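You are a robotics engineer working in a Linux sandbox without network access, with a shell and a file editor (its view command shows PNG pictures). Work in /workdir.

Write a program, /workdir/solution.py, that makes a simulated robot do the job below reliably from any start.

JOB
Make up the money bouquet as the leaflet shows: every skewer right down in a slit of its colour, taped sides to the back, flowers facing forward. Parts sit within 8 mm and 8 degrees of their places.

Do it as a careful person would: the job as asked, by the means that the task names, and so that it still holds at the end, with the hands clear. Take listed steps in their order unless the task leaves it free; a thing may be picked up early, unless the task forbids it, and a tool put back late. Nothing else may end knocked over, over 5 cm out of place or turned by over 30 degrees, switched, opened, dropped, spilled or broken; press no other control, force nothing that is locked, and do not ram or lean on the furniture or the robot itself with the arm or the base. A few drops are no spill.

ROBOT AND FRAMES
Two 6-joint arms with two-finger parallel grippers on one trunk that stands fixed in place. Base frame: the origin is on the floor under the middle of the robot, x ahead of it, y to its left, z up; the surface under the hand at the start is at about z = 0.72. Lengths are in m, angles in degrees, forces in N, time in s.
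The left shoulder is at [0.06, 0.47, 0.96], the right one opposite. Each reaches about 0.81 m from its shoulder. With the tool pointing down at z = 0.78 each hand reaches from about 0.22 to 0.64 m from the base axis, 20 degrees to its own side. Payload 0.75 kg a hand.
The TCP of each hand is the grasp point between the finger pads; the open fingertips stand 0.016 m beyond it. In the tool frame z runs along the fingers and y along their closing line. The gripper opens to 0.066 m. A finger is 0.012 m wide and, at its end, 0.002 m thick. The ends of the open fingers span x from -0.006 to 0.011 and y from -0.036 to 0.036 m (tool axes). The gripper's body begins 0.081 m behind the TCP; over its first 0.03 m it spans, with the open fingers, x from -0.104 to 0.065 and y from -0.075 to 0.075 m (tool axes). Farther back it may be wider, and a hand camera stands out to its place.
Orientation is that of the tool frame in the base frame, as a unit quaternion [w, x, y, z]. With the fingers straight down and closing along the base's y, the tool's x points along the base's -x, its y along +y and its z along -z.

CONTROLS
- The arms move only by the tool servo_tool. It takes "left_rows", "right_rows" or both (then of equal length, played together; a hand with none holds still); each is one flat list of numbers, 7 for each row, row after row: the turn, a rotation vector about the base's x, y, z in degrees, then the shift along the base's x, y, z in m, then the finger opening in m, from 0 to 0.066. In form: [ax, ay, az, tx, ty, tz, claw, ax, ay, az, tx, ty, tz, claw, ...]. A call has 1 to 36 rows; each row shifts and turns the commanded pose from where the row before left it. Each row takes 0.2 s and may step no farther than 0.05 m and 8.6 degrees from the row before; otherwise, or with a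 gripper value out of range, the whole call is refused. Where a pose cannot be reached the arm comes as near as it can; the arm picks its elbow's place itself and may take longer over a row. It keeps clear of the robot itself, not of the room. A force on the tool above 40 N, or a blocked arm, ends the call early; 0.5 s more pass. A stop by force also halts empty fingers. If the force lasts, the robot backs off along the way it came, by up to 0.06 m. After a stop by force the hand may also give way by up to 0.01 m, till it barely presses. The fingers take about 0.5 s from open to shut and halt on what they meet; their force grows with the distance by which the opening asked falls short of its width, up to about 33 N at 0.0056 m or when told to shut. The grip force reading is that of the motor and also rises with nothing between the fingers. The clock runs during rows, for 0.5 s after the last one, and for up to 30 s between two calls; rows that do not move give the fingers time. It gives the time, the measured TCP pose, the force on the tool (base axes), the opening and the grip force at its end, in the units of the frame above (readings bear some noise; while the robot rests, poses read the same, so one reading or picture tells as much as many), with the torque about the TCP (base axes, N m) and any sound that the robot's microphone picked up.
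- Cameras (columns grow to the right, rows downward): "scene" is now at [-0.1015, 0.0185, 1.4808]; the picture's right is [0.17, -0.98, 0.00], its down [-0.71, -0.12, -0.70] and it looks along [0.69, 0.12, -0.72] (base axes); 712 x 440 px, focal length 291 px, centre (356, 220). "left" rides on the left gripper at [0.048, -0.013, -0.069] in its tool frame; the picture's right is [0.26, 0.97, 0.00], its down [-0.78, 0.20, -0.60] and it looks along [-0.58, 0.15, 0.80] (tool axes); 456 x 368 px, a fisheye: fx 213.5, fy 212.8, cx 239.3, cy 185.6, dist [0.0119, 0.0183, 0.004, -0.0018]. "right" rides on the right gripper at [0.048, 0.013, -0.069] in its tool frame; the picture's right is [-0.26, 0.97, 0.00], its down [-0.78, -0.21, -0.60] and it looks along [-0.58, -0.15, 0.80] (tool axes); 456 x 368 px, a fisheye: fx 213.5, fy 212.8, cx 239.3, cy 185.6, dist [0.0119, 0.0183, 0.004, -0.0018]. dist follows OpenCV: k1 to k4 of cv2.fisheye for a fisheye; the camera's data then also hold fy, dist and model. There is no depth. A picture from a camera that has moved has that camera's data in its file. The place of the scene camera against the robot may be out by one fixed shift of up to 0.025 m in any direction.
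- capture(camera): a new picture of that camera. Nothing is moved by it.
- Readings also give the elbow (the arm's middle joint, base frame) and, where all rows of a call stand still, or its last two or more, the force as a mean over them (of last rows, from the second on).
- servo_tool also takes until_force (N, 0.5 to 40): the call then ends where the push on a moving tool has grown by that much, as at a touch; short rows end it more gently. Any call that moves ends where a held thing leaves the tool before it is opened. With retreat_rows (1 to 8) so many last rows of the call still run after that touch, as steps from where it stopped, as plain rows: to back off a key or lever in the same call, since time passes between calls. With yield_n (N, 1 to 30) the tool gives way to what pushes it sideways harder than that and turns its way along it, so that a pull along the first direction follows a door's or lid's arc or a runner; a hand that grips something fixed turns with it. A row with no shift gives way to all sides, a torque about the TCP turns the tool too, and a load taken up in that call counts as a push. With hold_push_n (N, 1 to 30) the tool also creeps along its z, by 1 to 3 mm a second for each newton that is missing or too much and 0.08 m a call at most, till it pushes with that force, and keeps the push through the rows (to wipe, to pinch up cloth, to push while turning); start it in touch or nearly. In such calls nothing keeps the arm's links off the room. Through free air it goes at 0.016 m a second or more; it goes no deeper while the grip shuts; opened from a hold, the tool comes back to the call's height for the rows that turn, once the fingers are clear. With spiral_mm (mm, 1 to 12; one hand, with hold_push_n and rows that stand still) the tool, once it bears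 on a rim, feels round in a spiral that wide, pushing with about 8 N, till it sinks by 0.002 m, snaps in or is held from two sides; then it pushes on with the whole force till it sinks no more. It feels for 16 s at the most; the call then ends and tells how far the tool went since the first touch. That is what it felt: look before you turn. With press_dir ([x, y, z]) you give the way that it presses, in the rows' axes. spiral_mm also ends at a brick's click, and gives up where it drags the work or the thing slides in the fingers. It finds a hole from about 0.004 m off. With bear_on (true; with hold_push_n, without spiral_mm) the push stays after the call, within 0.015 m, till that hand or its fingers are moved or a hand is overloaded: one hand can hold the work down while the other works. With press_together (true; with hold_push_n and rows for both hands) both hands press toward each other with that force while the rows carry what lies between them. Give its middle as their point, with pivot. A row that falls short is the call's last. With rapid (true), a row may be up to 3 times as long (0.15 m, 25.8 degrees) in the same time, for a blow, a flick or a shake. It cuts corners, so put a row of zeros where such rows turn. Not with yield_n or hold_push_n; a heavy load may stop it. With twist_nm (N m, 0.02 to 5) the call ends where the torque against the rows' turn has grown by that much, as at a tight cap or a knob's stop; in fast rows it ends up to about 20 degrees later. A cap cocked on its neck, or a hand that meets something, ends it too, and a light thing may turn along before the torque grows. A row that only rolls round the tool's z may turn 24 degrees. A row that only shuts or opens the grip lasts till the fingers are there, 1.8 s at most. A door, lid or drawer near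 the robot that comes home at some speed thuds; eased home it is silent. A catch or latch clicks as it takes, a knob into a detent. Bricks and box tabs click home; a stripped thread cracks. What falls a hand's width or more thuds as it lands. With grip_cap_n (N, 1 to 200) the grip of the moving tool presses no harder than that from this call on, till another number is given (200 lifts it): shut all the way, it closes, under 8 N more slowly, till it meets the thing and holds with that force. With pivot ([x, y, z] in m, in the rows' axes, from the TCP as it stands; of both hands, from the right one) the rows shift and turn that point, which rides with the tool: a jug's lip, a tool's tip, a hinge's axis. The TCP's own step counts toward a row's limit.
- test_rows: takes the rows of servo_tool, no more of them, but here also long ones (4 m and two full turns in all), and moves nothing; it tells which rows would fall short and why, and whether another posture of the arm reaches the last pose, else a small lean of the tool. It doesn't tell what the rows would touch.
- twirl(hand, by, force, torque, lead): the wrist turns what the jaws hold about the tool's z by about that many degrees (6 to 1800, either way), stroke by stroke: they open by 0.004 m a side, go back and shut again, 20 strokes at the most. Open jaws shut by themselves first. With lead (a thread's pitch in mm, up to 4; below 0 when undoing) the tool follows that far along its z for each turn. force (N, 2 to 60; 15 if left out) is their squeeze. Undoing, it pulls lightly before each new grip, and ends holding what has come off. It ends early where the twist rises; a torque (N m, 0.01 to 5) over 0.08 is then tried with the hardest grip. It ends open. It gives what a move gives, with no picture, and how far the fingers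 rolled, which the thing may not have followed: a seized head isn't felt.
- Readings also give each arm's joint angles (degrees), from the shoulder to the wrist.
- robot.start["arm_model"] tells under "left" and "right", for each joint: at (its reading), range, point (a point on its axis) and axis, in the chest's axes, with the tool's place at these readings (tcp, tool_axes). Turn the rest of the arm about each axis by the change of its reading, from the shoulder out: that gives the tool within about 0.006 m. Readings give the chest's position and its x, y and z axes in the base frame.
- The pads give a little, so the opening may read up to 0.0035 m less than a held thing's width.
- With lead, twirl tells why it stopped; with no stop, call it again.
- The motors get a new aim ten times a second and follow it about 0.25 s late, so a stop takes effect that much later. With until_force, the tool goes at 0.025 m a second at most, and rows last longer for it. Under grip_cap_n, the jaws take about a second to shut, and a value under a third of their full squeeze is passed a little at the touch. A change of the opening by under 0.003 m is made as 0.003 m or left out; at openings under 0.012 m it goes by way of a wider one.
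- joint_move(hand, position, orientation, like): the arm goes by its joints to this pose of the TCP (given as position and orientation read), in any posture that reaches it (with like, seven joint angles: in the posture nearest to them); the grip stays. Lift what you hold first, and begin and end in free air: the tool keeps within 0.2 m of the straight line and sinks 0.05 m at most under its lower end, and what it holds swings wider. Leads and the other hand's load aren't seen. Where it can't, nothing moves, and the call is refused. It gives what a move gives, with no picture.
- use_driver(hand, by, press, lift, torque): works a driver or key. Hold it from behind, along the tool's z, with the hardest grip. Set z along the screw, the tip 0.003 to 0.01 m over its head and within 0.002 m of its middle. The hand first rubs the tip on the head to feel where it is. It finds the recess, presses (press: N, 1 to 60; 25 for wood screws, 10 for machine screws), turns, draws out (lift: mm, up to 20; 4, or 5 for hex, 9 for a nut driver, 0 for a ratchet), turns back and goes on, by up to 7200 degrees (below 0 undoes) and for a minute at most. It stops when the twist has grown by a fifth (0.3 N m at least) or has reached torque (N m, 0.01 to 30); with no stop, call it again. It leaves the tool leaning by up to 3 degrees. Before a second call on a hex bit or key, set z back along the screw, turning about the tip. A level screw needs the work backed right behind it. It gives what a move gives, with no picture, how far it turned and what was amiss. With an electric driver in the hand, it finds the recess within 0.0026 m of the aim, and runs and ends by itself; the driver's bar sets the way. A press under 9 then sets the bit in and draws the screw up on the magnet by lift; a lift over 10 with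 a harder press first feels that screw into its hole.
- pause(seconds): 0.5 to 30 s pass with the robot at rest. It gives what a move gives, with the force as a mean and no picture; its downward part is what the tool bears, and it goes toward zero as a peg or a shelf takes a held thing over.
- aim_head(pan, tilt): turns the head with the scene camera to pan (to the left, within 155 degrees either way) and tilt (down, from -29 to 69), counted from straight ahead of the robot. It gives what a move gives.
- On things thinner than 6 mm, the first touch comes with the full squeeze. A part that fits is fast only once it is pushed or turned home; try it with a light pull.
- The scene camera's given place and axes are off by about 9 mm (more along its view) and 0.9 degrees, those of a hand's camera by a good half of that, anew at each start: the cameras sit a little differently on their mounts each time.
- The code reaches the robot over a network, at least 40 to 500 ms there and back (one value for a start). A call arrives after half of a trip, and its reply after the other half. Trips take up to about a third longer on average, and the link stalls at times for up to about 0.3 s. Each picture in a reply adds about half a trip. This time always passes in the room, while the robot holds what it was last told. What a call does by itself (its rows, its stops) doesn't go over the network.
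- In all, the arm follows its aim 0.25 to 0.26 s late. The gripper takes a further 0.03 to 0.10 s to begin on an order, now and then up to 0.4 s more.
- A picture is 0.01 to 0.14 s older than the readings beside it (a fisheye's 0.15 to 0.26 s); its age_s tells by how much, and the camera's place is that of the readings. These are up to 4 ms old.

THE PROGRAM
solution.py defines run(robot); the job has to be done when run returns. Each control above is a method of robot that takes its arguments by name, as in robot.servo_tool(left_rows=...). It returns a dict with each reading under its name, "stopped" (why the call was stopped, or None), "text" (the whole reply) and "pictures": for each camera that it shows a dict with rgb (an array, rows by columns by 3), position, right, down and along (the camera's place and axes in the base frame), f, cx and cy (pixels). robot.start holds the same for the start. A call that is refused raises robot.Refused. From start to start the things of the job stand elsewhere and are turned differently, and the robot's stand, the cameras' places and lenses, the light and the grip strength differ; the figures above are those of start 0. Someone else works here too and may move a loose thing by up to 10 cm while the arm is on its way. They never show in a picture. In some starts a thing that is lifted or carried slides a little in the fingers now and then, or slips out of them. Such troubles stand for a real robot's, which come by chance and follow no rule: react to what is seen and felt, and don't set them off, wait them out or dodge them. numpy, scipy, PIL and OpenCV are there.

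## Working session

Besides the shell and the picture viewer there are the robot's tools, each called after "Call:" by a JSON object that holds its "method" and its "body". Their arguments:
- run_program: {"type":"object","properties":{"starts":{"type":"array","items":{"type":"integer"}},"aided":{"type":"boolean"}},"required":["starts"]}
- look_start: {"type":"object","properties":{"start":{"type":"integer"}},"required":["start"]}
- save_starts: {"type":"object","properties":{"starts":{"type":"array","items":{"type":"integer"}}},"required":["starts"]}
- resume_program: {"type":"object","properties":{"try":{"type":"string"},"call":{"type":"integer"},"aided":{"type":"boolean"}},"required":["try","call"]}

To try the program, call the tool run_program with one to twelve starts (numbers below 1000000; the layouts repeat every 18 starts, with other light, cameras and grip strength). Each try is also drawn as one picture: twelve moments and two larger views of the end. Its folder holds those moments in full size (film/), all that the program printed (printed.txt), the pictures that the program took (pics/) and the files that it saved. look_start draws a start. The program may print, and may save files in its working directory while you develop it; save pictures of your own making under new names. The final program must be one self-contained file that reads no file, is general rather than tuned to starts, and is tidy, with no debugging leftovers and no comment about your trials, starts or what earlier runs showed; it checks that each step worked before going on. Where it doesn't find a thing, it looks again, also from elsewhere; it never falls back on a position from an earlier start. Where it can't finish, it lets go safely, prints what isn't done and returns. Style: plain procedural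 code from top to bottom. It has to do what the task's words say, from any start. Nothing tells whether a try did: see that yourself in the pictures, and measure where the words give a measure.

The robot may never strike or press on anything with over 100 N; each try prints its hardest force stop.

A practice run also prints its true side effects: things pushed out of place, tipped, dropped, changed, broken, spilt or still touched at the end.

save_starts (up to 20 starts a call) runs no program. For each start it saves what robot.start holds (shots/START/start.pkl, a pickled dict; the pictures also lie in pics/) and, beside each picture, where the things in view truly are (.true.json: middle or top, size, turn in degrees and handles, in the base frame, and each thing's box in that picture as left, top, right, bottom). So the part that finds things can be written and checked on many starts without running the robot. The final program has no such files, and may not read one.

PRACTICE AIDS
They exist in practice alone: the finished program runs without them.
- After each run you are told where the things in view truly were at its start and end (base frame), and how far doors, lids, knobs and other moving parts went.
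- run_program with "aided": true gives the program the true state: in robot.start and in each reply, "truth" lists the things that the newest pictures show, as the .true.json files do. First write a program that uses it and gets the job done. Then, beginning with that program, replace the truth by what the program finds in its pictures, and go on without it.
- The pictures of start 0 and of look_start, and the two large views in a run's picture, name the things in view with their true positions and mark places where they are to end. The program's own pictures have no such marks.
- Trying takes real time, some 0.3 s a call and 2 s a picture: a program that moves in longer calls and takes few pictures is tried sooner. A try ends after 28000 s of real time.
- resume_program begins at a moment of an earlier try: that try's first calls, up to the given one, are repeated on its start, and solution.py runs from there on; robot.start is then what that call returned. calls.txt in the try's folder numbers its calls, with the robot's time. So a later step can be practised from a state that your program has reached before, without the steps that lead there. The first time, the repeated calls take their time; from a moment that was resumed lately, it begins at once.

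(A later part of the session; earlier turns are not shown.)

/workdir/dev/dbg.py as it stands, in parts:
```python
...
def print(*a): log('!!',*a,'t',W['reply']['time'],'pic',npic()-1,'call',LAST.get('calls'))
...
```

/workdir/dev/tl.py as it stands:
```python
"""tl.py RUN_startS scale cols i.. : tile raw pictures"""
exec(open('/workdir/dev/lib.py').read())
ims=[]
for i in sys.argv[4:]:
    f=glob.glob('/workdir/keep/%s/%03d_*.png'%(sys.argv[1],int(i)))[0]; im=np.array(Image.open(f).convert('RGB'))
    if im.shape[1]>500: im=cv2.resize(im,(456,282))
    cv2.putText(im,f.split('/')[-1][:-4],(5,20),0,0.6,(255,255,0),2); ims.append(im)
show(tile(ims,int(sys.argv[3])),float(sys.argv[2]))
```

View /workdir/pics/z.png

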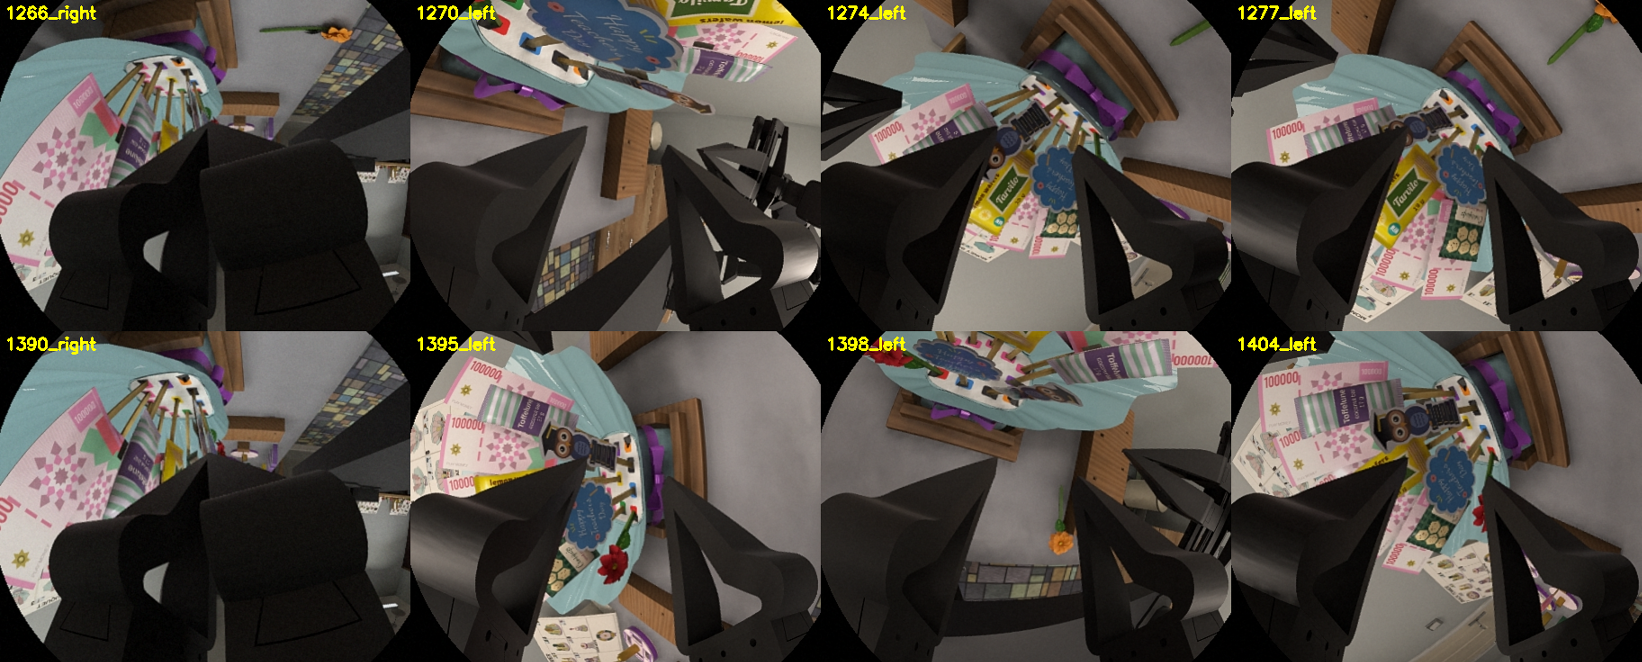

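```bash
cd /workdir && ls runs/059_start211; wc -l runs/059_start211/calls.txt; sed -n 1170,1275p runs/059_start211/calls.txt | cut -c1-170; ls keep/059_start211 | awk -F_ '$1>1000' | sort -n | tr '\n' ' '
```

```text
calls.txt
film
film.png
pics
printed.txt
solution.py
1773 runs/059_start211/calls.txt
1170 2740.1 s servo_tool
1171 2741.2 s servo_tool
1172 2741.6 s capture
1173 2750.6 s servo_tool
1174 2753.9 s servo_tool
1175 2755.5 s joint_move
1176 2757.0 s joint_move
1177 2765.1 s servo_tool
1178 2766.2 s servo_tool
1179 2767.3 s servo_tool
1180 2767.8 s capture
1181 2770.5 s servo_tool
1182 2772.4 s servo_tool
1183 2773.8 s servo_tool
1184 2775.1 s servo_tool
1185 2776.4 s servo_tool
1186 2777.7 s servo_tool
1187 2778.8 s servo_tool
1188 2781.2 s servo_tool
1189 2782.8 s servo_tool
1190 2783.9 s servo_tool
1191 2785.0 s joint_move
1192 2787.4 s servo_tool
1193 2792.4 s servo_tool
1194 2797.4 s servo_tool
1195 2799.1 s servo_tool
1196 2799.4 s capture
1197 2808.2 s servo_tool
1198 2812.3 s servo_tool
1199 2813.4 s servo_tool
1200 2813.8 s capture
1201 2822.4 s servo_tool
1202 2825.1 s servo_tool
1203 2826.2 s servo_tool
1204 2826.5 s capture
1205 2829.2 s servo_tool
1206 2830.3 s servo_tool
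1207 2830.7 s capture
1208 2831.3 s capture
1209 2837.7 s servo_tool
1210 2838.8 s servo_tool
1211 2839.2 s capture
1212 2847.6 s servo_tool
1213 2850.5 s servo_tool
1214 2851.6 s servo_tool
1215 2852.0 s capture
1216 2855.7 s servo_tool
1217 2856.7 s servo_tool
1218 2857.1 s capture
1219 2857.8 s capture
1220 2860.8 s servo_tool
1221 2861.9 s servo_tool
1222 2862.3 s capture
1223 2868.5 s servo_tool
1224 2869.7 s servo_tool
1225 2870.0 s capture
1226 2874.6 s servo_tool
1227 2875.8 s servo_tool
1228 2876.1 s capture
1229 2882.4 s servo_tool
1230 2888.0 s servo_tool
1231 2889.6 s joint_move
1232 2897.8 s servo_tool
1233 2902.9 s servo_tool
1234 2904.6 s servo_tool
1235 2907.1 s servo_tool
1236 2909.3 s servo_tool
1237 2910.4 s servo_tool
1238 2910.8 s capture
1239 2919.2 s servo_tool
1240 2925.3 s servo_tool
1241 2926.4 s servo_tool
1242 2926.8 s capture
1243 2932.9 s servo_tool
1244 2934.0 s servo_tool
1245 2934.3 s capture
1246 2938.4 s servo_tool
1247 2939.4 s servo_tool
1248 2939.9 s capture
1249 2946.5 s servo_tool
1250 2947.6 s servo_tool
1251 2948.0 s capture
1252 2950.8 s servo_tool
1253 2952.4 s joint_move
1254 2954.3 s servo_tool
1255 2955.4 s servo_tool
1256 2955.8 s capture
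1257 2958.2 s servo_tool
1258 2959.7 s joint_move
1259 2963.4 s servo_tool
1260 2965.0 s servo_tool
1261 2971.2 s servo_tool
1262 2972.3 s servo_tool
1263 2972.7 s capture
1264 2977.2 s servo_tool
1265 2978.5 s joint_move
1266 2979.9 s joint_move
1267 2985.6 s servo_tool
1268 2986.7 s servo_tool
1269 2987.1 s capture
1270 2991.7 s servo_tool
1271 2995.3 s servo_tool
1272 2996.7 s joint_move
1273 2998.0 s joint_move
1274 3001.7 s servo_tool
1275 3002.1 s capture
1017_left.json 1017_left.png 1020_left.json 1020_left.png 1025_right.json 1025_right.png 1030_right.json 1030_right.png 1036_right.json 1036_right.png 1050_right.json 1050_right.png 1053_left.json 1053_left.png 1058_left.json 1058_left.png 1077_right.json 1077_right.png 1080_right.json 1080_right.png 1087_right.json 1087_right.png 1092_right.json 1092_right.png 1101_right.json 1101_right.png 1105_right.json 1105_right.png 1118_left.json 1118_left.png 1124_right.json 1124_right.png 1127_right.json 1127_right.png 1130_right.json 1130_right.png 1133_right.json 1133_right.png 1136_right.json 1136_right.png 1149_right.json 1149_right.png 1153_right.json 1153_right.png 1156_right.json 1156_right.png 1159_right.json 1159_right.png 1162_right.json 1162_right.png 1165_right.json 1165_right.png 1168_right.json 1168_right.png 1172_right.json 1172_right.png 1175_right.json 1175_right.png 1179_right.json 1179_right.png 1184_right.json 1184_right.png 1190_right.json 1190_right.png 1212_right.json 1212_right.png 1215_left.json 1215_left.png 1220_left.json 1220_left.png 1237_left.json 1237_left.png 1241_right.json 1241_right.png 1249_right.json 1249_right.png 1266_right.json 1266_right.png 1270_left.json 1270_left.png 1274_left.json 1274_left.png 1277_left.json 1277_left.png 1278_right.json 1278_right.png 1281_left.json 1281_left.png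 1285_left.json 1285_left.png 1288_left.json 1288_left.png 1289_right.json 1289_right.png 1292_left.json 1292_left.png 1295_left.json 1295_left.png 1298_left.json 1298_left.png 1308_right.json 1308_right.png 1312_right.json 1312_right.png 1315_right.json 1315_right.png 1319_right.json 1319_right.png 1322_right.json 1322_right.png 1327_right.json 1327_right.png 1334_left.json 1334_left.png 1340_left.json 1340_left.png 1346_left.json 1346_left.png 1367_left.json 1367_left.png 1372_right.json 1372_right.png 1390_right.json 1390_right.png 1395_left.json 1395_left.png 1398_left.json 1398_left.png 1404_left.json 1404_left.png 1405_right.json 1405_right.png 1408_left.json 1408_left.png 1413_left.json 1413_left.png 1416_left.json 1416_left.png 1417_right.json 1417_right.png 1420_left.json 1420_left.png 1423_left.json 1423_left.png 1426_left.json 1426_left.png 1435_right.json 1435_right.png 1441_right.json 1441_right.png 1444_right.json 1444_right.png 1447_right.json 1447_right.png 1450_right.json 1450_right.png 1453_right.json 1453_right.png 1456_right.json 1456_right.png 1459_right.json 1459_right.png 1463_right.json 1463_right.png 1465_right.json 1465_right.png 1468_right.json 1468_right.png 1483_right.json 1483_right.png 1488_left.json 1488_left.png 1491_left.json 1491_left.png 1495_left.json 1495_left.png 1498_left.json 1498_left.png 1515_left.json 1515_left.png 1519_right.json 1519_right.png 1522_right.json 1522_right.png 1541_right.json 1541_right.png 1545_left.json 1545_left.png 1548_left.json 1548_left.png 1551_left.json 1551_left.png 1552_right.json 1552_right.png 1555_left.json 1555_left.png 1560_left.json 1560_left.png 1563_left.json 1563_left.png 1564_right.json 1564_right.png 1567_left.json 1567_left.png 1574_left.json 1574_left.png 1577_left.json 1577_left.png 1589_left.json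 1589_left.png 1592_left.json 1592_left.png 1595_left.json 1595_left.png 1598_left.json 1598_left.png 1602_left.json 1602_left.png 1605_left.json 1605_left.png 1609_right.json 1609_right.png 1612_right.json 1612_right.png 1616_right.json 1616_right.png 1621_left.json 1621_left.png 1624_left.json 1624_left.png 1627_left.json 1627_left.png 1650_left.json 1650_left.png 1653_right.json 1653_right.png 1669_right.json 1669_right.png 1673_left.json 1673_left.png 1678_left.json 1678_left.png 1685_left.json 1685_left.png 1688_left.json 1688_left.png 1689_right.json 1689_right.png 1695_left.json 1695_left.png 1698_left.json 1698_left.png 1701_left.json 1701_left.png 1702_right.json 1702_right.png 1705_left.json 1705_left.png 1708_left.json 1708_left.png 1711_left.json 1711_left.png 1722_right.json 1722_right.png 1727_right.json 1727_right.png 1730_right.json 1730_right.png 1734_left.json 1734_left.png 1737_left.json 1737_left.png 1740_left.json 1740_left.png 1742_left.json 1742_left.png 1745_left.json 1745_left.png 1753_right.json 1753_right.png 1775_right.json 1775_right.png 1778_left.json 1778_left.png 1793_left.json 1793_left.png 1796_right.json 1796_right.png 1800_right.json 1800_right.png 1815_right.json 1815_right.png 1820_left.json 1820_left.png 1824_right.json 1824_right.png 1825_left.json 1825_left.png 1835_right.json 1835_right.png 1836_left.json 1836_left.png 1850_right.json 1850_right.png 
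```

```bash
cd /workdir && cat src/j_job.py
```

```text
# ---------------------------------------------------------------- the job

def kind_for(slit):
    return next(kind for kind in KINDS if KINDS[kind][0] == SLITS[slit][0])


def part_for(slit):
    """The part that is in a slit, else one of its colour: the one that is held, one that lies, or the foremost."""
    parts = [part for part in W['parts'] if part['kind'] == kind_for(slit) and part['slit'] in (slit, None)]
    return min(parts, default=None, key=lambda part: (
        part['slit'] is None, not part['hand'], len(part['tried']) // 3, part['sunk'], part['pose'][0, 3]))


def fetch(part, slit):
    """Measure a free part and pick it up in the way that suits its slit."""
    hand = hand_for(part['pose'][:3, 3])
    park(OTHER[hand])
    grip(hand, 0.04, grip_cap_n=200)
    if not examine(part, hand, *((0.006, 0.03) if part['sunk'] else (0.005, 0.08))):
        forget(part)
        raise Trouble('it is not where it was')
    if runs_into(slit, part['pose']) and tip_in(slit, part)[2] < 0.01:
        part.update(slit=slit, sunk=SLIT_DEPTH / 2, last_hand=hand)
        return
    pick = best_pick(part, slit)
    if not pick:
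        part['tried'] += W['grasps'][part['kind']][:3]
        raise Trouble('there is no way to pick it up')
    park(OTHER[pick[1]])
    pick_up(part, pick[1], pick[2][0])


def carry_on(part, slit):
    """Put a held part into its slit, or pass it on if another grasp is better for that."""
    if not by_body(part['grasp']) and 0.001 < W['reply'][part['hand'] + '_opening'] < 0.003:
        put_down(part)
        raise Trouble('the skewer has rolled over between the fingers')
    routes = sorted(onward(part, slit, part['hand'], as_held(part), 12),
                    key=lambda route: route[0] + sum(mistrust(part, grasp) for grasp in route[1][1:2]))
    chain = next((chain for _, chain in routes if workable(part, part['hand'], chain)), None)
    if chain is None:
        raise Trouble('there is no way into the slit')
    if chain[1:]:
        pass_on(part, chain[1])
    else:
        put_in(part, slit)


def is_home(part):
    """Whether a part is seen to be right down in its slit."""
    hand = part['last_hand']
    park(OTHER[hand])
    grip(hand, 0.04, grip_cap_n=200)
    eyes = []
    for _ in range(5):
        depth = seen_depth(part, hand, eyes)
        if depth is not None:
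            part['sunk'] = depth
            if depth < SLIT_DEPTH - 0.003:
                return False
            part['pose'] = raised(slit_frame(part['slit']), -SLIT_DEPTH)
            return True
    forget(part)
    raise Trouble('it is not seen in its slit')


def fill(slit):
    """Get a part of the slit's colour right down into it; False if that does not work out."""
    troubles = 0
    for _ in range(30):
        part, W['bound_for'] = part_for(slit), {hand: [] for hand in HANDS}
        try:
            if part is None or kind_for(slit) in W['last_seen']:
                if not search(kind_for(slit), []) and part is None:
                    break
            elif part['hand']:
                carry_on(part, slit)
            elif part['slit'] is None:
                fetch(part, slit)
            elif is_home(part):
                return True
            else:
                press_home(part)
        except Trouble as trouble:
            print('%s slit: %s' % (SLITS[slit][0], trouble))
            troubles += 1
            if troubles > 7:
                break
    return False


def free_hands():
    """Put down what is still held and take both hands away; False if that does not work out."""
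    try:
        for part in filter(None, map(held, HANDS)):
            put_down(part)
        for hand in HANDS:
            park(hand)
    except Trouble as trouble:
        print('hands: %s' % trouble)
    return not any(map(held, HANDS))


def prepare():
    """Raise the hands, find the plate, calibrate the arms on it and find the parts."""
    for hand in HANDS:
        by_joints(hand, joints(hand))
        follow(hand, [joints(hand) - (0, 0.22, 0, 0, 0, 0)], learn=0)
        grip(hand, 0.04)
    W['plate'] = find_plate()
    survey(learn_the_arms())


def slits_in_order():
    """The slits in the leaflet's order. Its last step has both daisies: one that lies across the other goes first."""
    order = list(range(len(SLITS)))
    daisies = [part_for(slit) for slit in order[-2:]]
    if all(daisies):
        a, b = [apply(part['pose'], np.outer(np.linspace(0, KINDS[part['kind']][1], 25), UP)) for part in daisies]
        apart = cdist(a[:, :2], b[:, :2])
        i, j = np.unravel_index(apart.argmin(), apart.shape)
        if apart[i, j] < 0.01 and b[j, 2] > a[i, 2]:
            order[-2:] = order[-1], order[-2]
    return order


def run(robot):
    wake(robot)
    W['grasps'] = {kind: stick_grasps(kind) + face_grasps(kind) for kind in KINDS}
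    undone = list(range(len(SLITS)))
    try:
        prepare()
        for slit in slits_in_order():
            if fill(slit) or free_hands() and fill(slit):
                undone.remove(slit)
            elif not free_hands():
                break
    except (Trouble, robot.Refused) as trouble:
        print('stopped: %s' % trouble)
    if 'plate' in W:
        free_hands()
    print('not done: the slits in ' + ', '.join(SLITS[slit][0] for slit in undone) if undone else 'the bouquet is made up')
```

```bash
cd /workdir && cat src/i_handle.py
```

```text
# ---------------------------------------------------------------- handling

GENTLE_GRIP, LIGHT_GRIP = 15, 6


def touch_down(hand):
    """Lower the fingertips till they rest lightly on what is under them."""
    height = tool(hand)[2, 3]
    for count in range(1, 8):
        creep(hand, UP * -0.002)
        if tool(hand)[2, 3] > height - 0.002 * count + 0.005:
            return


def square_up(hand):
    """Nip a lying skewer lightly till it lies square between the fingertips; a firm grip would wedge a skew one."""
    for _ in range(5):
        grip(hand, 0.013, grip_cap_n=200)
        grip(hand, 0.0, grip_cap_n=LIGHT_GRIP)
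        if grip(hand, 0.0) < 2 * STICK_HALF[1] + 0.0003:
            return
    raise Trouble('the skewer does not turn square')


def close_on(part, hand, grasp, lightly=False):
    """Come up to a part and take hold of it; gives the part's pose in the tool's frame."""
    T = squared_up(part, grasp) @ grasp['G']
    heading, short = approach(grasp, T), 0.005 * (grasp['style'] == 'tips')
    stops = (run_up(grasp) - short) * np.array([0.79, 0.5, 0.21])
    if (not glide(hand, shifted(T, -run_up(grasp) * heading))
            or norm(home_in(hand, shifted(T, -short * heading), heading, stops)) > 0.005):
        raise Trouble('the hand met something')
    if grasp['style'] == 'poke':
        return inverse(tool(hand)) @ raised(pose_of(part), POKE_GAP)
    if short:
        touch_down(hand)
        square_up(hand)
    before, soft = squared_up(part, grasp), by_body(grasp) and KINDS[part['kind']][4] > 0.01
    grip(hand, 0.0, grip_cap_n=LIGHT_GRIP if lightly else GENTLE_GRIP if soft else 200)
    if grip(hand, 0.0) < (0.003 if soft else -1 if by_body(grasp) else 0.0015):
        raise Trouble('the fingers closed on nothing')
    # The pads square the part up and centre it between them.
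    hold = inverse(tool(hand)) @ before
    squared = nudge([*np.cross(hold[:3, :3] @ grasp['G'][:3, 1], (0, 1, 0)), 0, 0, 0])[:3, :3] @ hold[:3, :3]
    spot = apply(grasp['G'], (0, 0, 0.007))
    return frame(squared, apply(hold, spot) * (1, 0, 1) - squared @ spot)


def let_go(hand, opening, by):
    """Open the fingers and draw them back."""
    grip(hand, opening, grip_cap_n=200)
    for share in (1, 0.5):
        path = straight(hand, joints(hand), backed(tool(hand), by * share))
        if path:
            follow(hand, path, 0.012, learn=0.3)
            return


def take(part, hand, grasp, lightly=False):
    """Take hold of a part that stands or lies."""
    part['tried'].append(grasp)
    grip(hand, grasp['claw'], grip_cap_n=200)
    way = way_to(part, hand, grasp, surroundings(without=part, tight=TIGHTEST))
    if not way:
        raise Trouble('the grasp is out of reach')
    travel(hand, way[1])
    if not part['sunk'] and in_view(part, hand) and not glance(part, hand):
        raise Trouble('it is no longer where it was')
    try:
        part.update(hold=close_on(part, hand, grasp, lightly), hand=hand, last_hand=hand, grasp=grasp)
    except Trouble:
        let_go(hand, grasp['claw'], 0.04)
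        raise


# Tilts and twists, in degrees, that free a jammed skewer, and the force along it meanwhile.
SHAKES = [(0, 0, 0), (0, 0, 0), (0, 1.5, 3), (0, -1.5, -3), (2, 0, 0), (-2, 0, 0), (0, 3, -3), (0, -3, 3)]
SHAKE_FORCE = 5


def slide(part, mouth, goal):
    """Move a held part along a slit till its point is at height goal over the mouth, or it jams; gives the height."""
    hand, shakes, stalled = part['hand'], list(SHAKES), False
    height = apply(inverse(mouth), pose_of(part)[:3, 3])[2]
    sign = np.sign(goal - height)
    while shakes and (goal - height) * sign > 0.0015:
        step = sign * 0.003 if stalled else np.clip(goal - height, -0.009, 0.013)
        aim = mouth @ nudge([*np.radians(shakes[0]), 0, 0, 0]) @ frame(p=(0, 0, height + step))
        path = straight(hand, joints(hand), aim @ inverse(part['hold']))
        if path:
            follow(hand, path, 0.005, learn=0, force=stalled * sign * SHAKE_FORCE * mouth[:3, 2])
        before, height = height, apply(inverse(mouth), pose_of(part)[:3, 3])[2]
        stalled = (height - before) * sign < 0.002
        if stalled:
            shakes = shakes[1:] if abs(goal - height) > 0.0065 else []
    return height


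def ease_off(hand):
    """Stop pushing."""
    follow(hand, [joints(hand)], learn=0)


def pick_up(part, hand, grasp):
    take(part, hand, grasp)
    mouth, depth = raised(pose_of(part), part['sunk']), part['sunk']
    if not depth:
        glide(hand, shifted(tool(hand), first_move(part, grasp)), 0.006, learn=0)
    elif slide(part, mouth, 0.018) < 0.005:
        slide(part, mouth, -depth)
        ease_off(hand)
        part['hand'] = None
        let_go(hand, grasp['claw'], 0.04)
        raise Trouble('the skewer sticks in the rack')
    part['sunk'] = 0


def as_held(part):
    return dict(part['grasp'], G=inverse(part['hold']), real=True)


def measure_held(part, by_plate=False):
    """Measure how a part sits in the hand. One that is gone is forgotten; one that cannot be made out is put down."""
    hand = part['hand']
    if examine(part, OTHER[hand], 0.005, 0.06, by_plate):
        return
    if not by_body(part['grasp']) and W['reply'][hand + '_opening'] < 0.0015:
        forget(part)
        raise Trouble('it is no longer in the hand')
    if find_in_hand(part) or find_in_hand(part):
        raise Trouble('it has moved in the fingers')
    put_down(part)
    raise Trouble('it cannot be made out in the hand')


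def pass_on(part, takes):
    """Pass a part to the other hand, which is to take it by this grasp."""
    giver, taker = part['hand'], OTHER[part['hand']]
    place = meeting(part, giver, as_held(part), takes)
    if not place:
        raise Trouble('no place to pass it on')
    park(taker)
    travel(giver, place[2])
    grip(taker, takes['claw'], grip_cap_n=200)
    measure_held(part)
    T = pose_of(part) @ takes['G']
    way = manage(taker, [backed(T, 0.06), T], surroundings(without=part), takes['claw'], 0.01)
    if not way or hands_apart(giver, as_held(part), takes) < 0.002:
        raise Trouble('the grasp is out of reach')
    travel(taker, way[1])
    try:
        hold, opening = close_on(part, taker, takes), part['grasp']['claw']
    except Trouble:
        part['tried'].append(takes)
        let_go(taker, takes['claw'], 0.06)
        raise
    part.update(hand=taker, last_hand=taker, hold=hold, grasp=takes)
    let_go(giver, opening, 0.06)
    park(giver)


def tip_in(slit, part):
    """The skewer's point in the slit's frame."""
    return (inverse(slit_frame(slit)) @ pose_of(part))[:3, 3]


def over(part, slit, spot):
    """The tool's pose that holds a skewer parallel to a slit, with its point at this spot of the slit's frame."""
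    return slit_frame(slit) @ frame(p=spot) @ inverse(part['hold'])


def line_up(part, slit, aim):
    """Bring the point close over a slit's mouth and measure it there against the marks; False if it is not seen."""
    hand = part['hand']
    glide(hand, over(part, slit, (*aim, 0.02)))
    home_in(hand, over(part, slit, (*aim, 0.009)), -slit_frame(slit)[:3, 2], (0.005,), part['hold'][:3, 3], 0.0015)
    return examine(part, OTHER[hand], 0.002, 0.025, by_plate=True, fine=0.0007)


def peck(part, slit, aim):
    """Lower the point into the mouth under a light push, each time that it is well centred; False if it stays outside."""
    hand, S, lag = part['hand'], slit_frame(slit), 0
    tip = tip_in(slit, part)
    for count in range(16):
        miss = aim - tip[:2]
        if lag or tip[2] < 0.005 and (abs(miss) < np.array([0.0007, 0.0009]) * (1 + 0.1 * count)).all():
            step = np.r_[0.5 * miss * (tip[2] > 0), -0.003]
        else:
            step = np.r_[0.7 * miss, np.clip(0.0035 - tip[2], -0.003, 0.002 * (tip[2] < 0.002))]
        if not lag:
            note_trim(hand)
            pressed_from = tip[:2]
        creep(hand, S[:3, :3] @ step, part['hold'][:3, 3], rotvec(S[:3, :3] @ pose_of(part)[:3, :3].T) * 0.7 * (count == 0))
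        before, tip = tip, tip_in(slit, part)
        if lag or step[2] == -0.003 and tip[2] < 0.002:
            lag = max(lag + tip[2] - before[2] + 0.003, 1e-6)
        if tip[2] < -0.006 or lag > (0.0055 if norm(tip[:2] - pressed_from) > 0.0018 else 0.012):
            break
    return tip[2] < -0.0045


def gone_in(part, slit):
    """Push a skewer on that seems to have found its slit; whether it is really in."""
    hold = part['hold']
    depth = -slide(part, slit_frame(slit), -0.017)
    if depth < 0.0095:
        return False
    part.update(sunk=depth, slit=slit, pose=raised(slit_frame(slit), -depth))
    if by_body(part['grasp']):
        # A body may have turned in the fingers instead.
        ease_off(part['hand'])
        seen = examine(part, OTHER[part['hand']], 0.003, 0.04, by_plate=True, fine=0.0015) and runs_into(slit, pose_of(part))
        part['hold'] = hold
        return seen
    return True


def push(part, depth):
    """Push a held part down its slit, as far as depth or till it stops; then ease off and let go."""
    hand, S = part['hand'], slit_frame(part['slit'])
    if by_body(part['grasp']):
        grip(hand, 0.0, grip_cap_n=LIGHT_GRIP)
    depth = min(-slide(part, S, -depth - 0.003 * (depth > SLIT_DEPTH)), SLIT_DEPTH)
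    ease_off(hand)
    part.update(pose=raised(S, -depth), hand=None, sunk=depth)
    let_go(hand, loose(part['grasp']), 0.05)


ASIDE = np.array([(0, 0), (0, 0), (0, 0), (1.5, 0), (-1.5, 0), (0, 2), (0, -2), (0, 0)]) / 1000


def put_in(part, slit):
    """Put a held part into a slit, with the other hand's camera looking on."""
    hand, S = part['hand'], slit_frame(slit)
    way = way_in(slit, hand, as_held(part), surroundings(without=part))
    park(OTHER[hand])
    travel(hand, way[1])
    grip(OTHER[hand], 0.04, grip_cap_n=200)
    W['bound_for'][hand] = [solve(hand, over(part, slit, (0, 0, -way[2])), np.sign(way[1][4]))]
    measure_held(part, by_plate=True)
    for aside in ASIDE:
        way = way_in(slit, hand, as_held(part), surroundings(without=part))
        if not way:
            raise Trouble('the slit is out of reach')
        # A leaning slit's mouth is wider on the side that it leans to.
        aim = aside + (0, 0.0016 * np.sin(np.radians(SLITS[slit][4])))
        try:
            seen = line_up(part, slit, aim)
            entered = seen and peck(part, slit, aim) and gone_in(part, slit)
        except Trouble:
            if part['hand'] and tip_in(slit, part)[2] < 0.02:
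                slide(part, S, 0.025)
                part.update(sunk=0, slit=None)
            raise
        doubtful = part['sunk'] or not seen
        # A skewer that cannot be drawn back is in the slit after all.
        if entered or slide(part, S, 0.025 if doubtful else 0.016) < 0.005:
            part.update(sunk=max(-tip_in(slit, part)[2], 0.001), slit=slit)
            push(part, way[2])
            return
        part.update(sunk=0, slit=None)
        if doubtful:
            measure_held(part, by_plate=True)
    raise Trouble('the skewer does not find its slit')


def press_home(part):
    """Push a part on that is not right down, by a light grip or from on top."""
    ways = ways_to(part)
    if not ways:
        raise Trouble('it cannot be reached to press it home')
    _, hand, grasp = min(ways, key=lambda way: way[0] + 7 * way[2]['height'])
    park(OTHER[hand])
    take(part, hand, grasp, lightly=True)
    push(part, SLIT_DEPTH + 0.002)


def put_down(part):
    """Let go of a held part as low over a free spot of the table as the arm can bring it."""
    hand, claw, options = part['hand'], part['grasp']['claw'], []
    scene, load = surroundings(hand, without=part), load_of(hand)
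    balls = np.vstack([load, hand_balls(hand, claw)])
    for _ in range(1500):
        R = aimed(*RANDOM.uniform((-90, 30, -180), (90, 90, 180)))
        middle, lowest = R @ load[:, :3].mean(0), (balls[:, :3] @ R[2] - balls[:, 3]).min()
        spot = apply(W['plate'], (*RANDOM.uniform((-0.18, -0.15), (-0.11, 0.15)), 0.008 - TABLE_DROP))
        q = posture(hand, frame(R, spot - (*middle[:2], lowest)), RANDOM.choice((1, -1)))
        if q is not None and clearance(hand, q, scene, claw, load)[0] > 0.006:
            options.append((middle[2] - lowest, q))
    if not options:
        raise Trouble('there is no room to put it down')
    park(OTHER[hand])
    travel(hand, min(options, key=first)[1])
    forget(part)
    let_go(hand, claw, 0.06)
```

```bash
cd /workdir && python3 dev/tl.py 059_start211 0.85 4 1190 1212 1215 1220 1237 1241 1249 1266 1327 1334 1340 1346 1367 1372 1390 1398
```

```text
(no output)
```

View /workdir/pics/z.png

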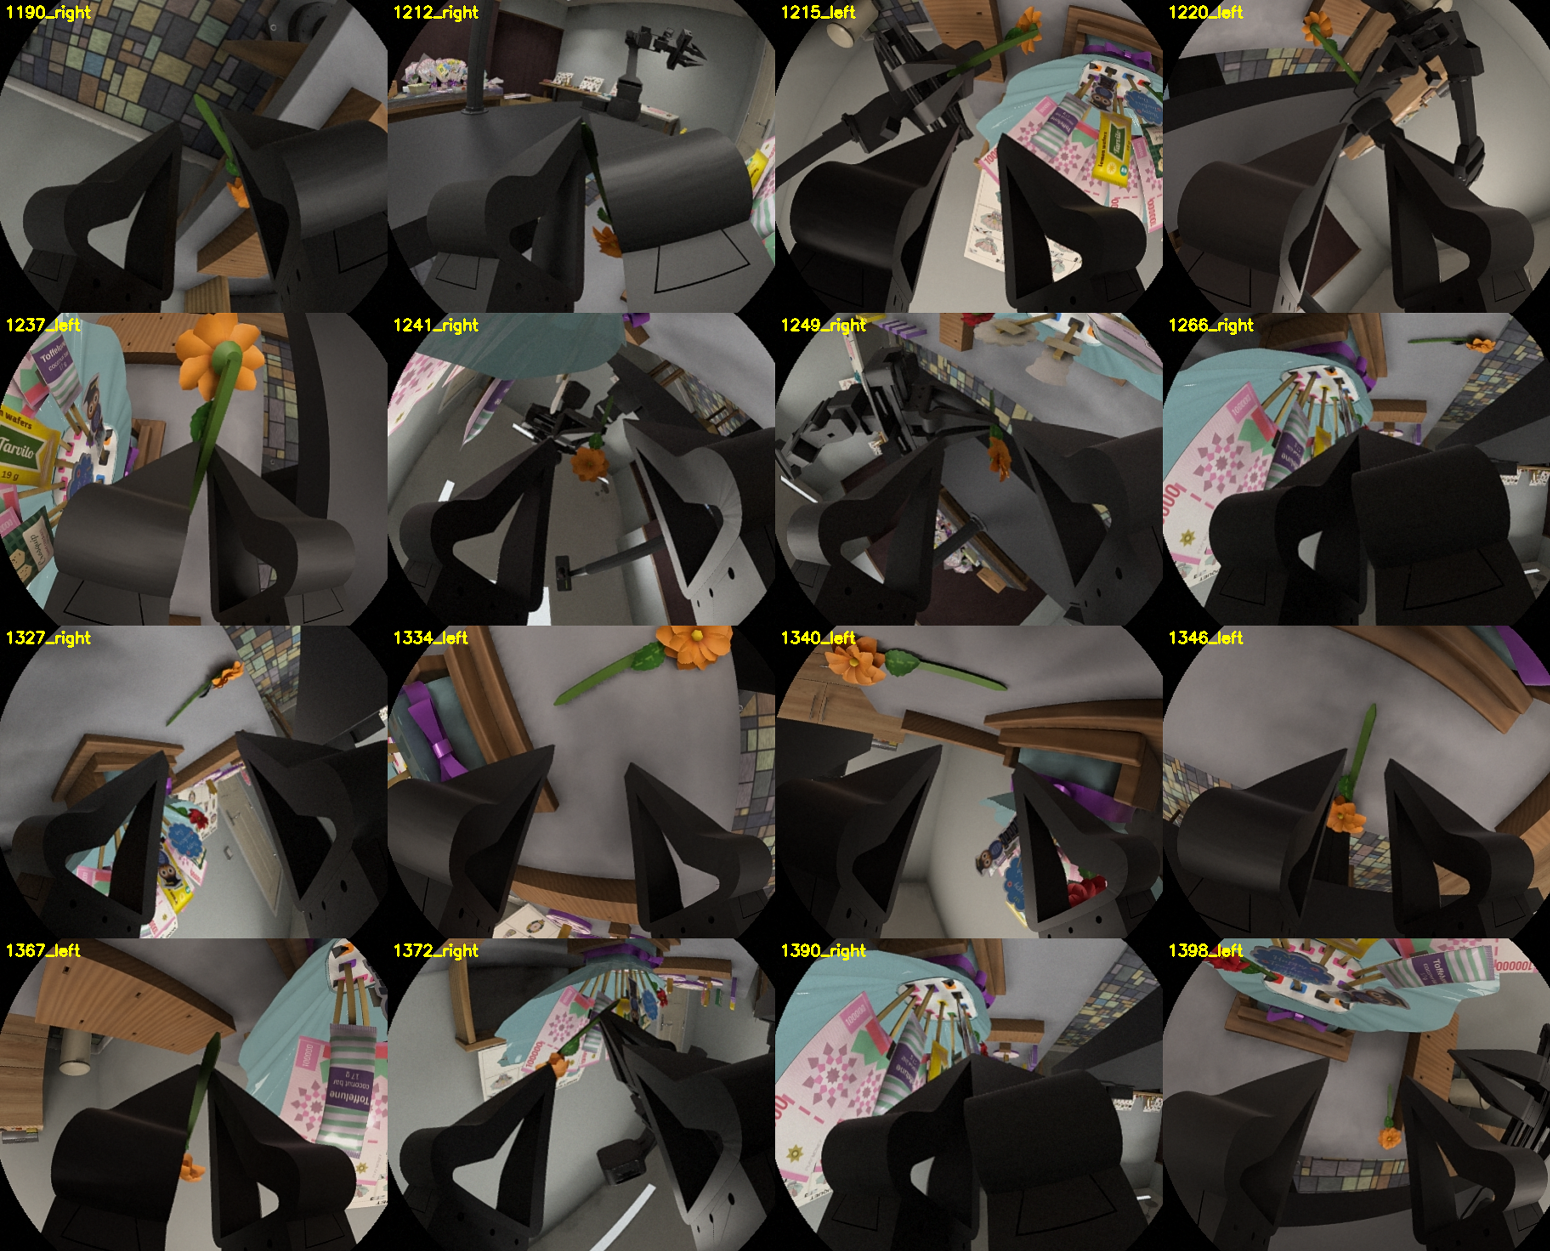

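```bash
cd /workdir && python3 - <<'E'
import glob,os
calls=[l.split() for l in open('runs/059_start211/calls.txt')]
caps=[c[0] for c in calls if c[-1]=='capture']
pics=sorted([os.path.basename(f)[:-4] for f in glob.glob('keep/059_start211/*.png')],key=lambda s:int(s.split('_')[0]) if s.split('_')[0].isdigit() else -1)
pics=[p for p in pics if p.split('_')[0].isdigit() and int(p.split('_')[0])>0]
print(len(caps),len(pics))
for c,p in list(zip(caps[::-1],pics[::-1]))[::-1]:
    if int(p.split('_')[0])>1180: print(c,p,end=' | ')
E
echo; grep -n "def face_grasps" -A42 src/*.py; grep -n "def by_body" -A6 src/*.py;  grep -n "def mistrust" -A12 src/*.py; python3 dev/tl.py 059_start211 0.85 4 1498 1515 1519 1522 1541 1548 1627 1650 1653 1669 1678 1753 1775 1778 1793 1796
```

```text
290 290
1116 1184_right | 1122 1190_right | 1143 1212_right | 1146 1215_left | 1151 1220_left | 1168 1237_left | 1172 1241_right | 1180 1249_right | 1196 1266_right | 1200 1270_left | 1204 1274_left | 1207 1277_left | 1208 1278_right | 1211 1281_left | 1215 1285_left | 1218 1288_left | 1219 1289_right | 1222 1292_left | 1225 1295_left | 1228 1298_left | 1238 1308_right | 1242 1312_right | 1245 1315_right | 1248 1319_right | 1251 1322_right | 1256 1327_right | 1263 1334_left | 1269 1340_left | 1275 1346_left | 1296 1367_left | 1301 1372_right | 1319 1390_right | 1323 1395_left | 1326 1398_left | 1332 1404_left | 1333 1405_right | 1336 1408_left | 1341 1413_left | 1344 1416_left | 1345 1417_right | 1348 1420_left | 1351 1423_left | 1354 1426_left | 1363 1435_right | 1369 1441_right | 1372 1444_right | 1375 1447_right | 1378 1450_right | 1381 1453_right | 1384 1456_right | 1387 1459_right | 1390 1463_right | 1392 1465_right | 1395 1468_right | 1410 1483_right | 1415 1488_left | 1418 1491_left | 1422 1495_left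 | 1425 1498_left | 1442 1515_left | 1446 1519_right | 1449 1522_right | 1467 1541_right | 1471 1545_left | 1474 1548_left | 1477 1551_left | 1478 1552_right | 1481 1555_left | 1486 1560_left | 1489 1563_left | 1490 1564_right | 1493 1567_left | 1500 1574_left | 1503 1577_left | 1515 1589_left | 1518 1592_left | 1521 1595_left | 1524 1598_left | 1527 1602_left | 1530 1605_left | 1534 1609_right | 1537 1612_right | 1541 1616_right | 1546 1621_left | 1549 1624_left | 1552 1627_left | 1575 1650_left | 1578 1653_right | 1594 1669_right | 1598 1673_left | 1602 1678_left | 1609 1685_left | 1612 1688_left | 1613 1689_right | 1619 1695_left | 1622 1698_left | 1625 1701_left | 1626 1702_right | 1629 1705_left | 1632 1708_left | 1635 1711_left | 1645 1722_right | 1650 1727_right | 1653 1730_right | 1657 1734_left | 1660 1737_left | 1663 1740_left | 1665 1742_left | 1668 1745_left | 1676 1753_right | 1697 1775_right | 1700 1778_left | 1715 1793_left | 1718 1796_right | 1722 1800_right | 1737 1815_right | 1742 1820_left | 1746 1824_right | 1747 1825_left | 1757 1835_right | 1758 1836_left | 1772 1850_right | 
src/e_route.py:21:def face_grasps(kind):
src/e_route.py-22-    """Ways to pinch a body's faces."""
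src/e_route.py-23-    _, length, body, width, thickness = KINDS[kind]
src/e_route.py-24-    found, rim = [], 0.033 if kind in PACKETS else 0.02
src/e_route.py-25-    for height in np.linspace(length - rim, body + rim, int((length - body - 2 * rim + 0.04) / 0.045) + 1):
src/e_route.py-26-        for angle, roll in product(range(-30, 211, 15), (0, 180)):
src/e_route.py-27-            R = aimed(90, angle, roll)
src/e_route.py-28-            if abs(R[2, 2]) < 0.75 or height > length - 0.04:
src/e_route.py-29-                spot = STICK_HALF[0] - thickness / 2, -R[1, 2] * max(width / 2 - rim, 0), height
src/e_route.py-30-                found.append({'G': frame(R, spot) @ frame(p=(0, 0, -0.005)), 'claw': thickness + 0.022, 'style': 'face',
src/e_route.py-31-                              'height': height})
src/e_route.py-32-    return found
src/e_route.py-33-
src/e_route.py-34-
src/e_route.py-35-def tip_grasps(kind, heading, tight):
src/e_route.py-36-    """Ways to pinch a lying skewer with the very fingertips; for a tight spot, many more, with a short run-up.
src/e_route.py-37-
src/e_route.py-38-    Some come askew: the pads then turn the skewer square, though slanting ones ride over a skewer that lies flat.
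src/e_route.py-39-    """
src/e_route.py-40-    skews = [(slew, 0) for slew in (range(-35, 36, 5) if tight else (0, 15, -15, 30, -30))] + [(0, 18), (0, -18)] * (heading > 0)
src/e_route.py-41-    found, heights = [], np.arange(0.015, KINDS[kind][2] - 0.016, 0.004 if tight else 0.008)
src/e_route.py-42-    for height, pitch, roll in product(heights, np.arange(-40, 41, 2.5 if tight else 10), (0, 180)):
src/e_route.py-43-        R, at = aimed(heading, pitch, roll), frame(p=(0, 0, height))
src/e_route.py-44-        corner = max([(x, 0, 0.016) for x in (-0.003, 0.01)], key=lambda end: (R @ end)[0] * np.sign(R[0, 2]))
src/e_route.py-45-        G = frame(R, np.array([STICK_HALF[0] * np.sign(R[0, 2]), 0, height]) - R @ corner)
src/e_route.py-46-        found += [{'G': G, 'claw': 0.022, 'style': 'tips', 'height': height, 'tight': tight,
src/e_route.py-47-                   'skew': at @ frame(spin(0, slew) @ spin(2, tilt)) @ inverse(at),
src/e_route.py-48-                   'cost': 2 - abs(R[0, 2]) + abs(slew) * (10 + abs(pitch)) / 500 + abs(tilt) / 18}
src/e_route.py-49-                  for slew, tilt in skews if heading or abs(slew * pitch) <= 600]
src/e_route.py-50-    return found
src/e_route.py-51-
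src/e_route.py-52-
src/e_route.py-53-def rim_grasps(kind, heading):
src/e_route.py-54-    """Ways to take a lying daisy across its round head, with the fingertips just clear of what it lies on."""
src/e_route.py-55-    _, length, _, width, thickness = KINDS[kind]
src/e_route.py-56-    found, stem, down = [], obstacles(part_boxes(kind, np.eye(4))[:1]), aimed(heading, 0)[:, 2]
src/e_route.py-57-    middle = np.array([STICK_HALF[0] - thickness / 2, 0, length - width / 2])
src/e_route.py-58-    for around, pitch, roll in product(range(0, 360, 15), (5, 20, 32, 44, 55), (0, 180)):
src/e_route.py-59-        R = spin(0, around) @ aimed(heading, pitch, roll)
src/e_route.py-60-        slant = R[:, 2] * (0, 1, 1)
src/e_route.py-61-        G = frame(R, middle + 0.01 * slant + (thickness / 2 - 0.0025 - 0.0065 * norm(slant)) * down) @ frame(p=-FINGER_END)
src/e_route.py-62-        if hand_clearance('left', [G], stem, width) > 0.008:
src/e_route.py-63-            found.append({'G': G, 'claw': width + 0.02, 'style': 'rim', 'height': middle[2], 'cost': 4 + (pitch / 60) ** 2})
src/e_route.py:134:def by_body(grasp):
src/e_route.py-135-    return grasp['style'] in ('face', 'rim')
src/e_route.py-136-
src/e_route.py-137-
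src/e_route.py-138-def loose(grasp):
src/e_route.py-139-    """The opening at which the fingers just let go."""
src/e_route.py-140-    return grasp['claw'] - 0.013 if by_body(grasp) else 0.014
src/e_route.py:196:def mistrust(part, grasp):
src/e_route.py-197-    """The extra cost of a grasp that is like ones that have been tried on this part before."""
src/e_route.py-198-    return 0.5 * sum(norm(gap(grasp['G'], tried['G']) * np.repeat([0.04, 1], 3)) < 0.02 for tried in part['tried'])
src/e_route.py-199-
src/e_route.py-200-
src/e_route.py-201-def ways_to(part, tight=0):
src/e_route.py-202-    """Cost, hand and grasp of the ways to take a part, best first."""
src/e_route.py-203-    kind, scene, ways = part['kind'], surroundings(without=part, tight=tight), []
src/e_route.py-204-    if part['sunk']:
src/e_route.py-205-        more = pokes(kind) if part['slit'] is not None and KINDS[kind][4] > 0.01 else []
src/e_route.py-206-    else:
src/e_route.py-207-        heading = 180 if part['pose'][2, 0] > 0 else 0
src/e_route.py-208-        more = tip_grasps(kind, heading, tight) + (rim_grasps(kind, heading) if tight and 'daisy' in kind else [])
```

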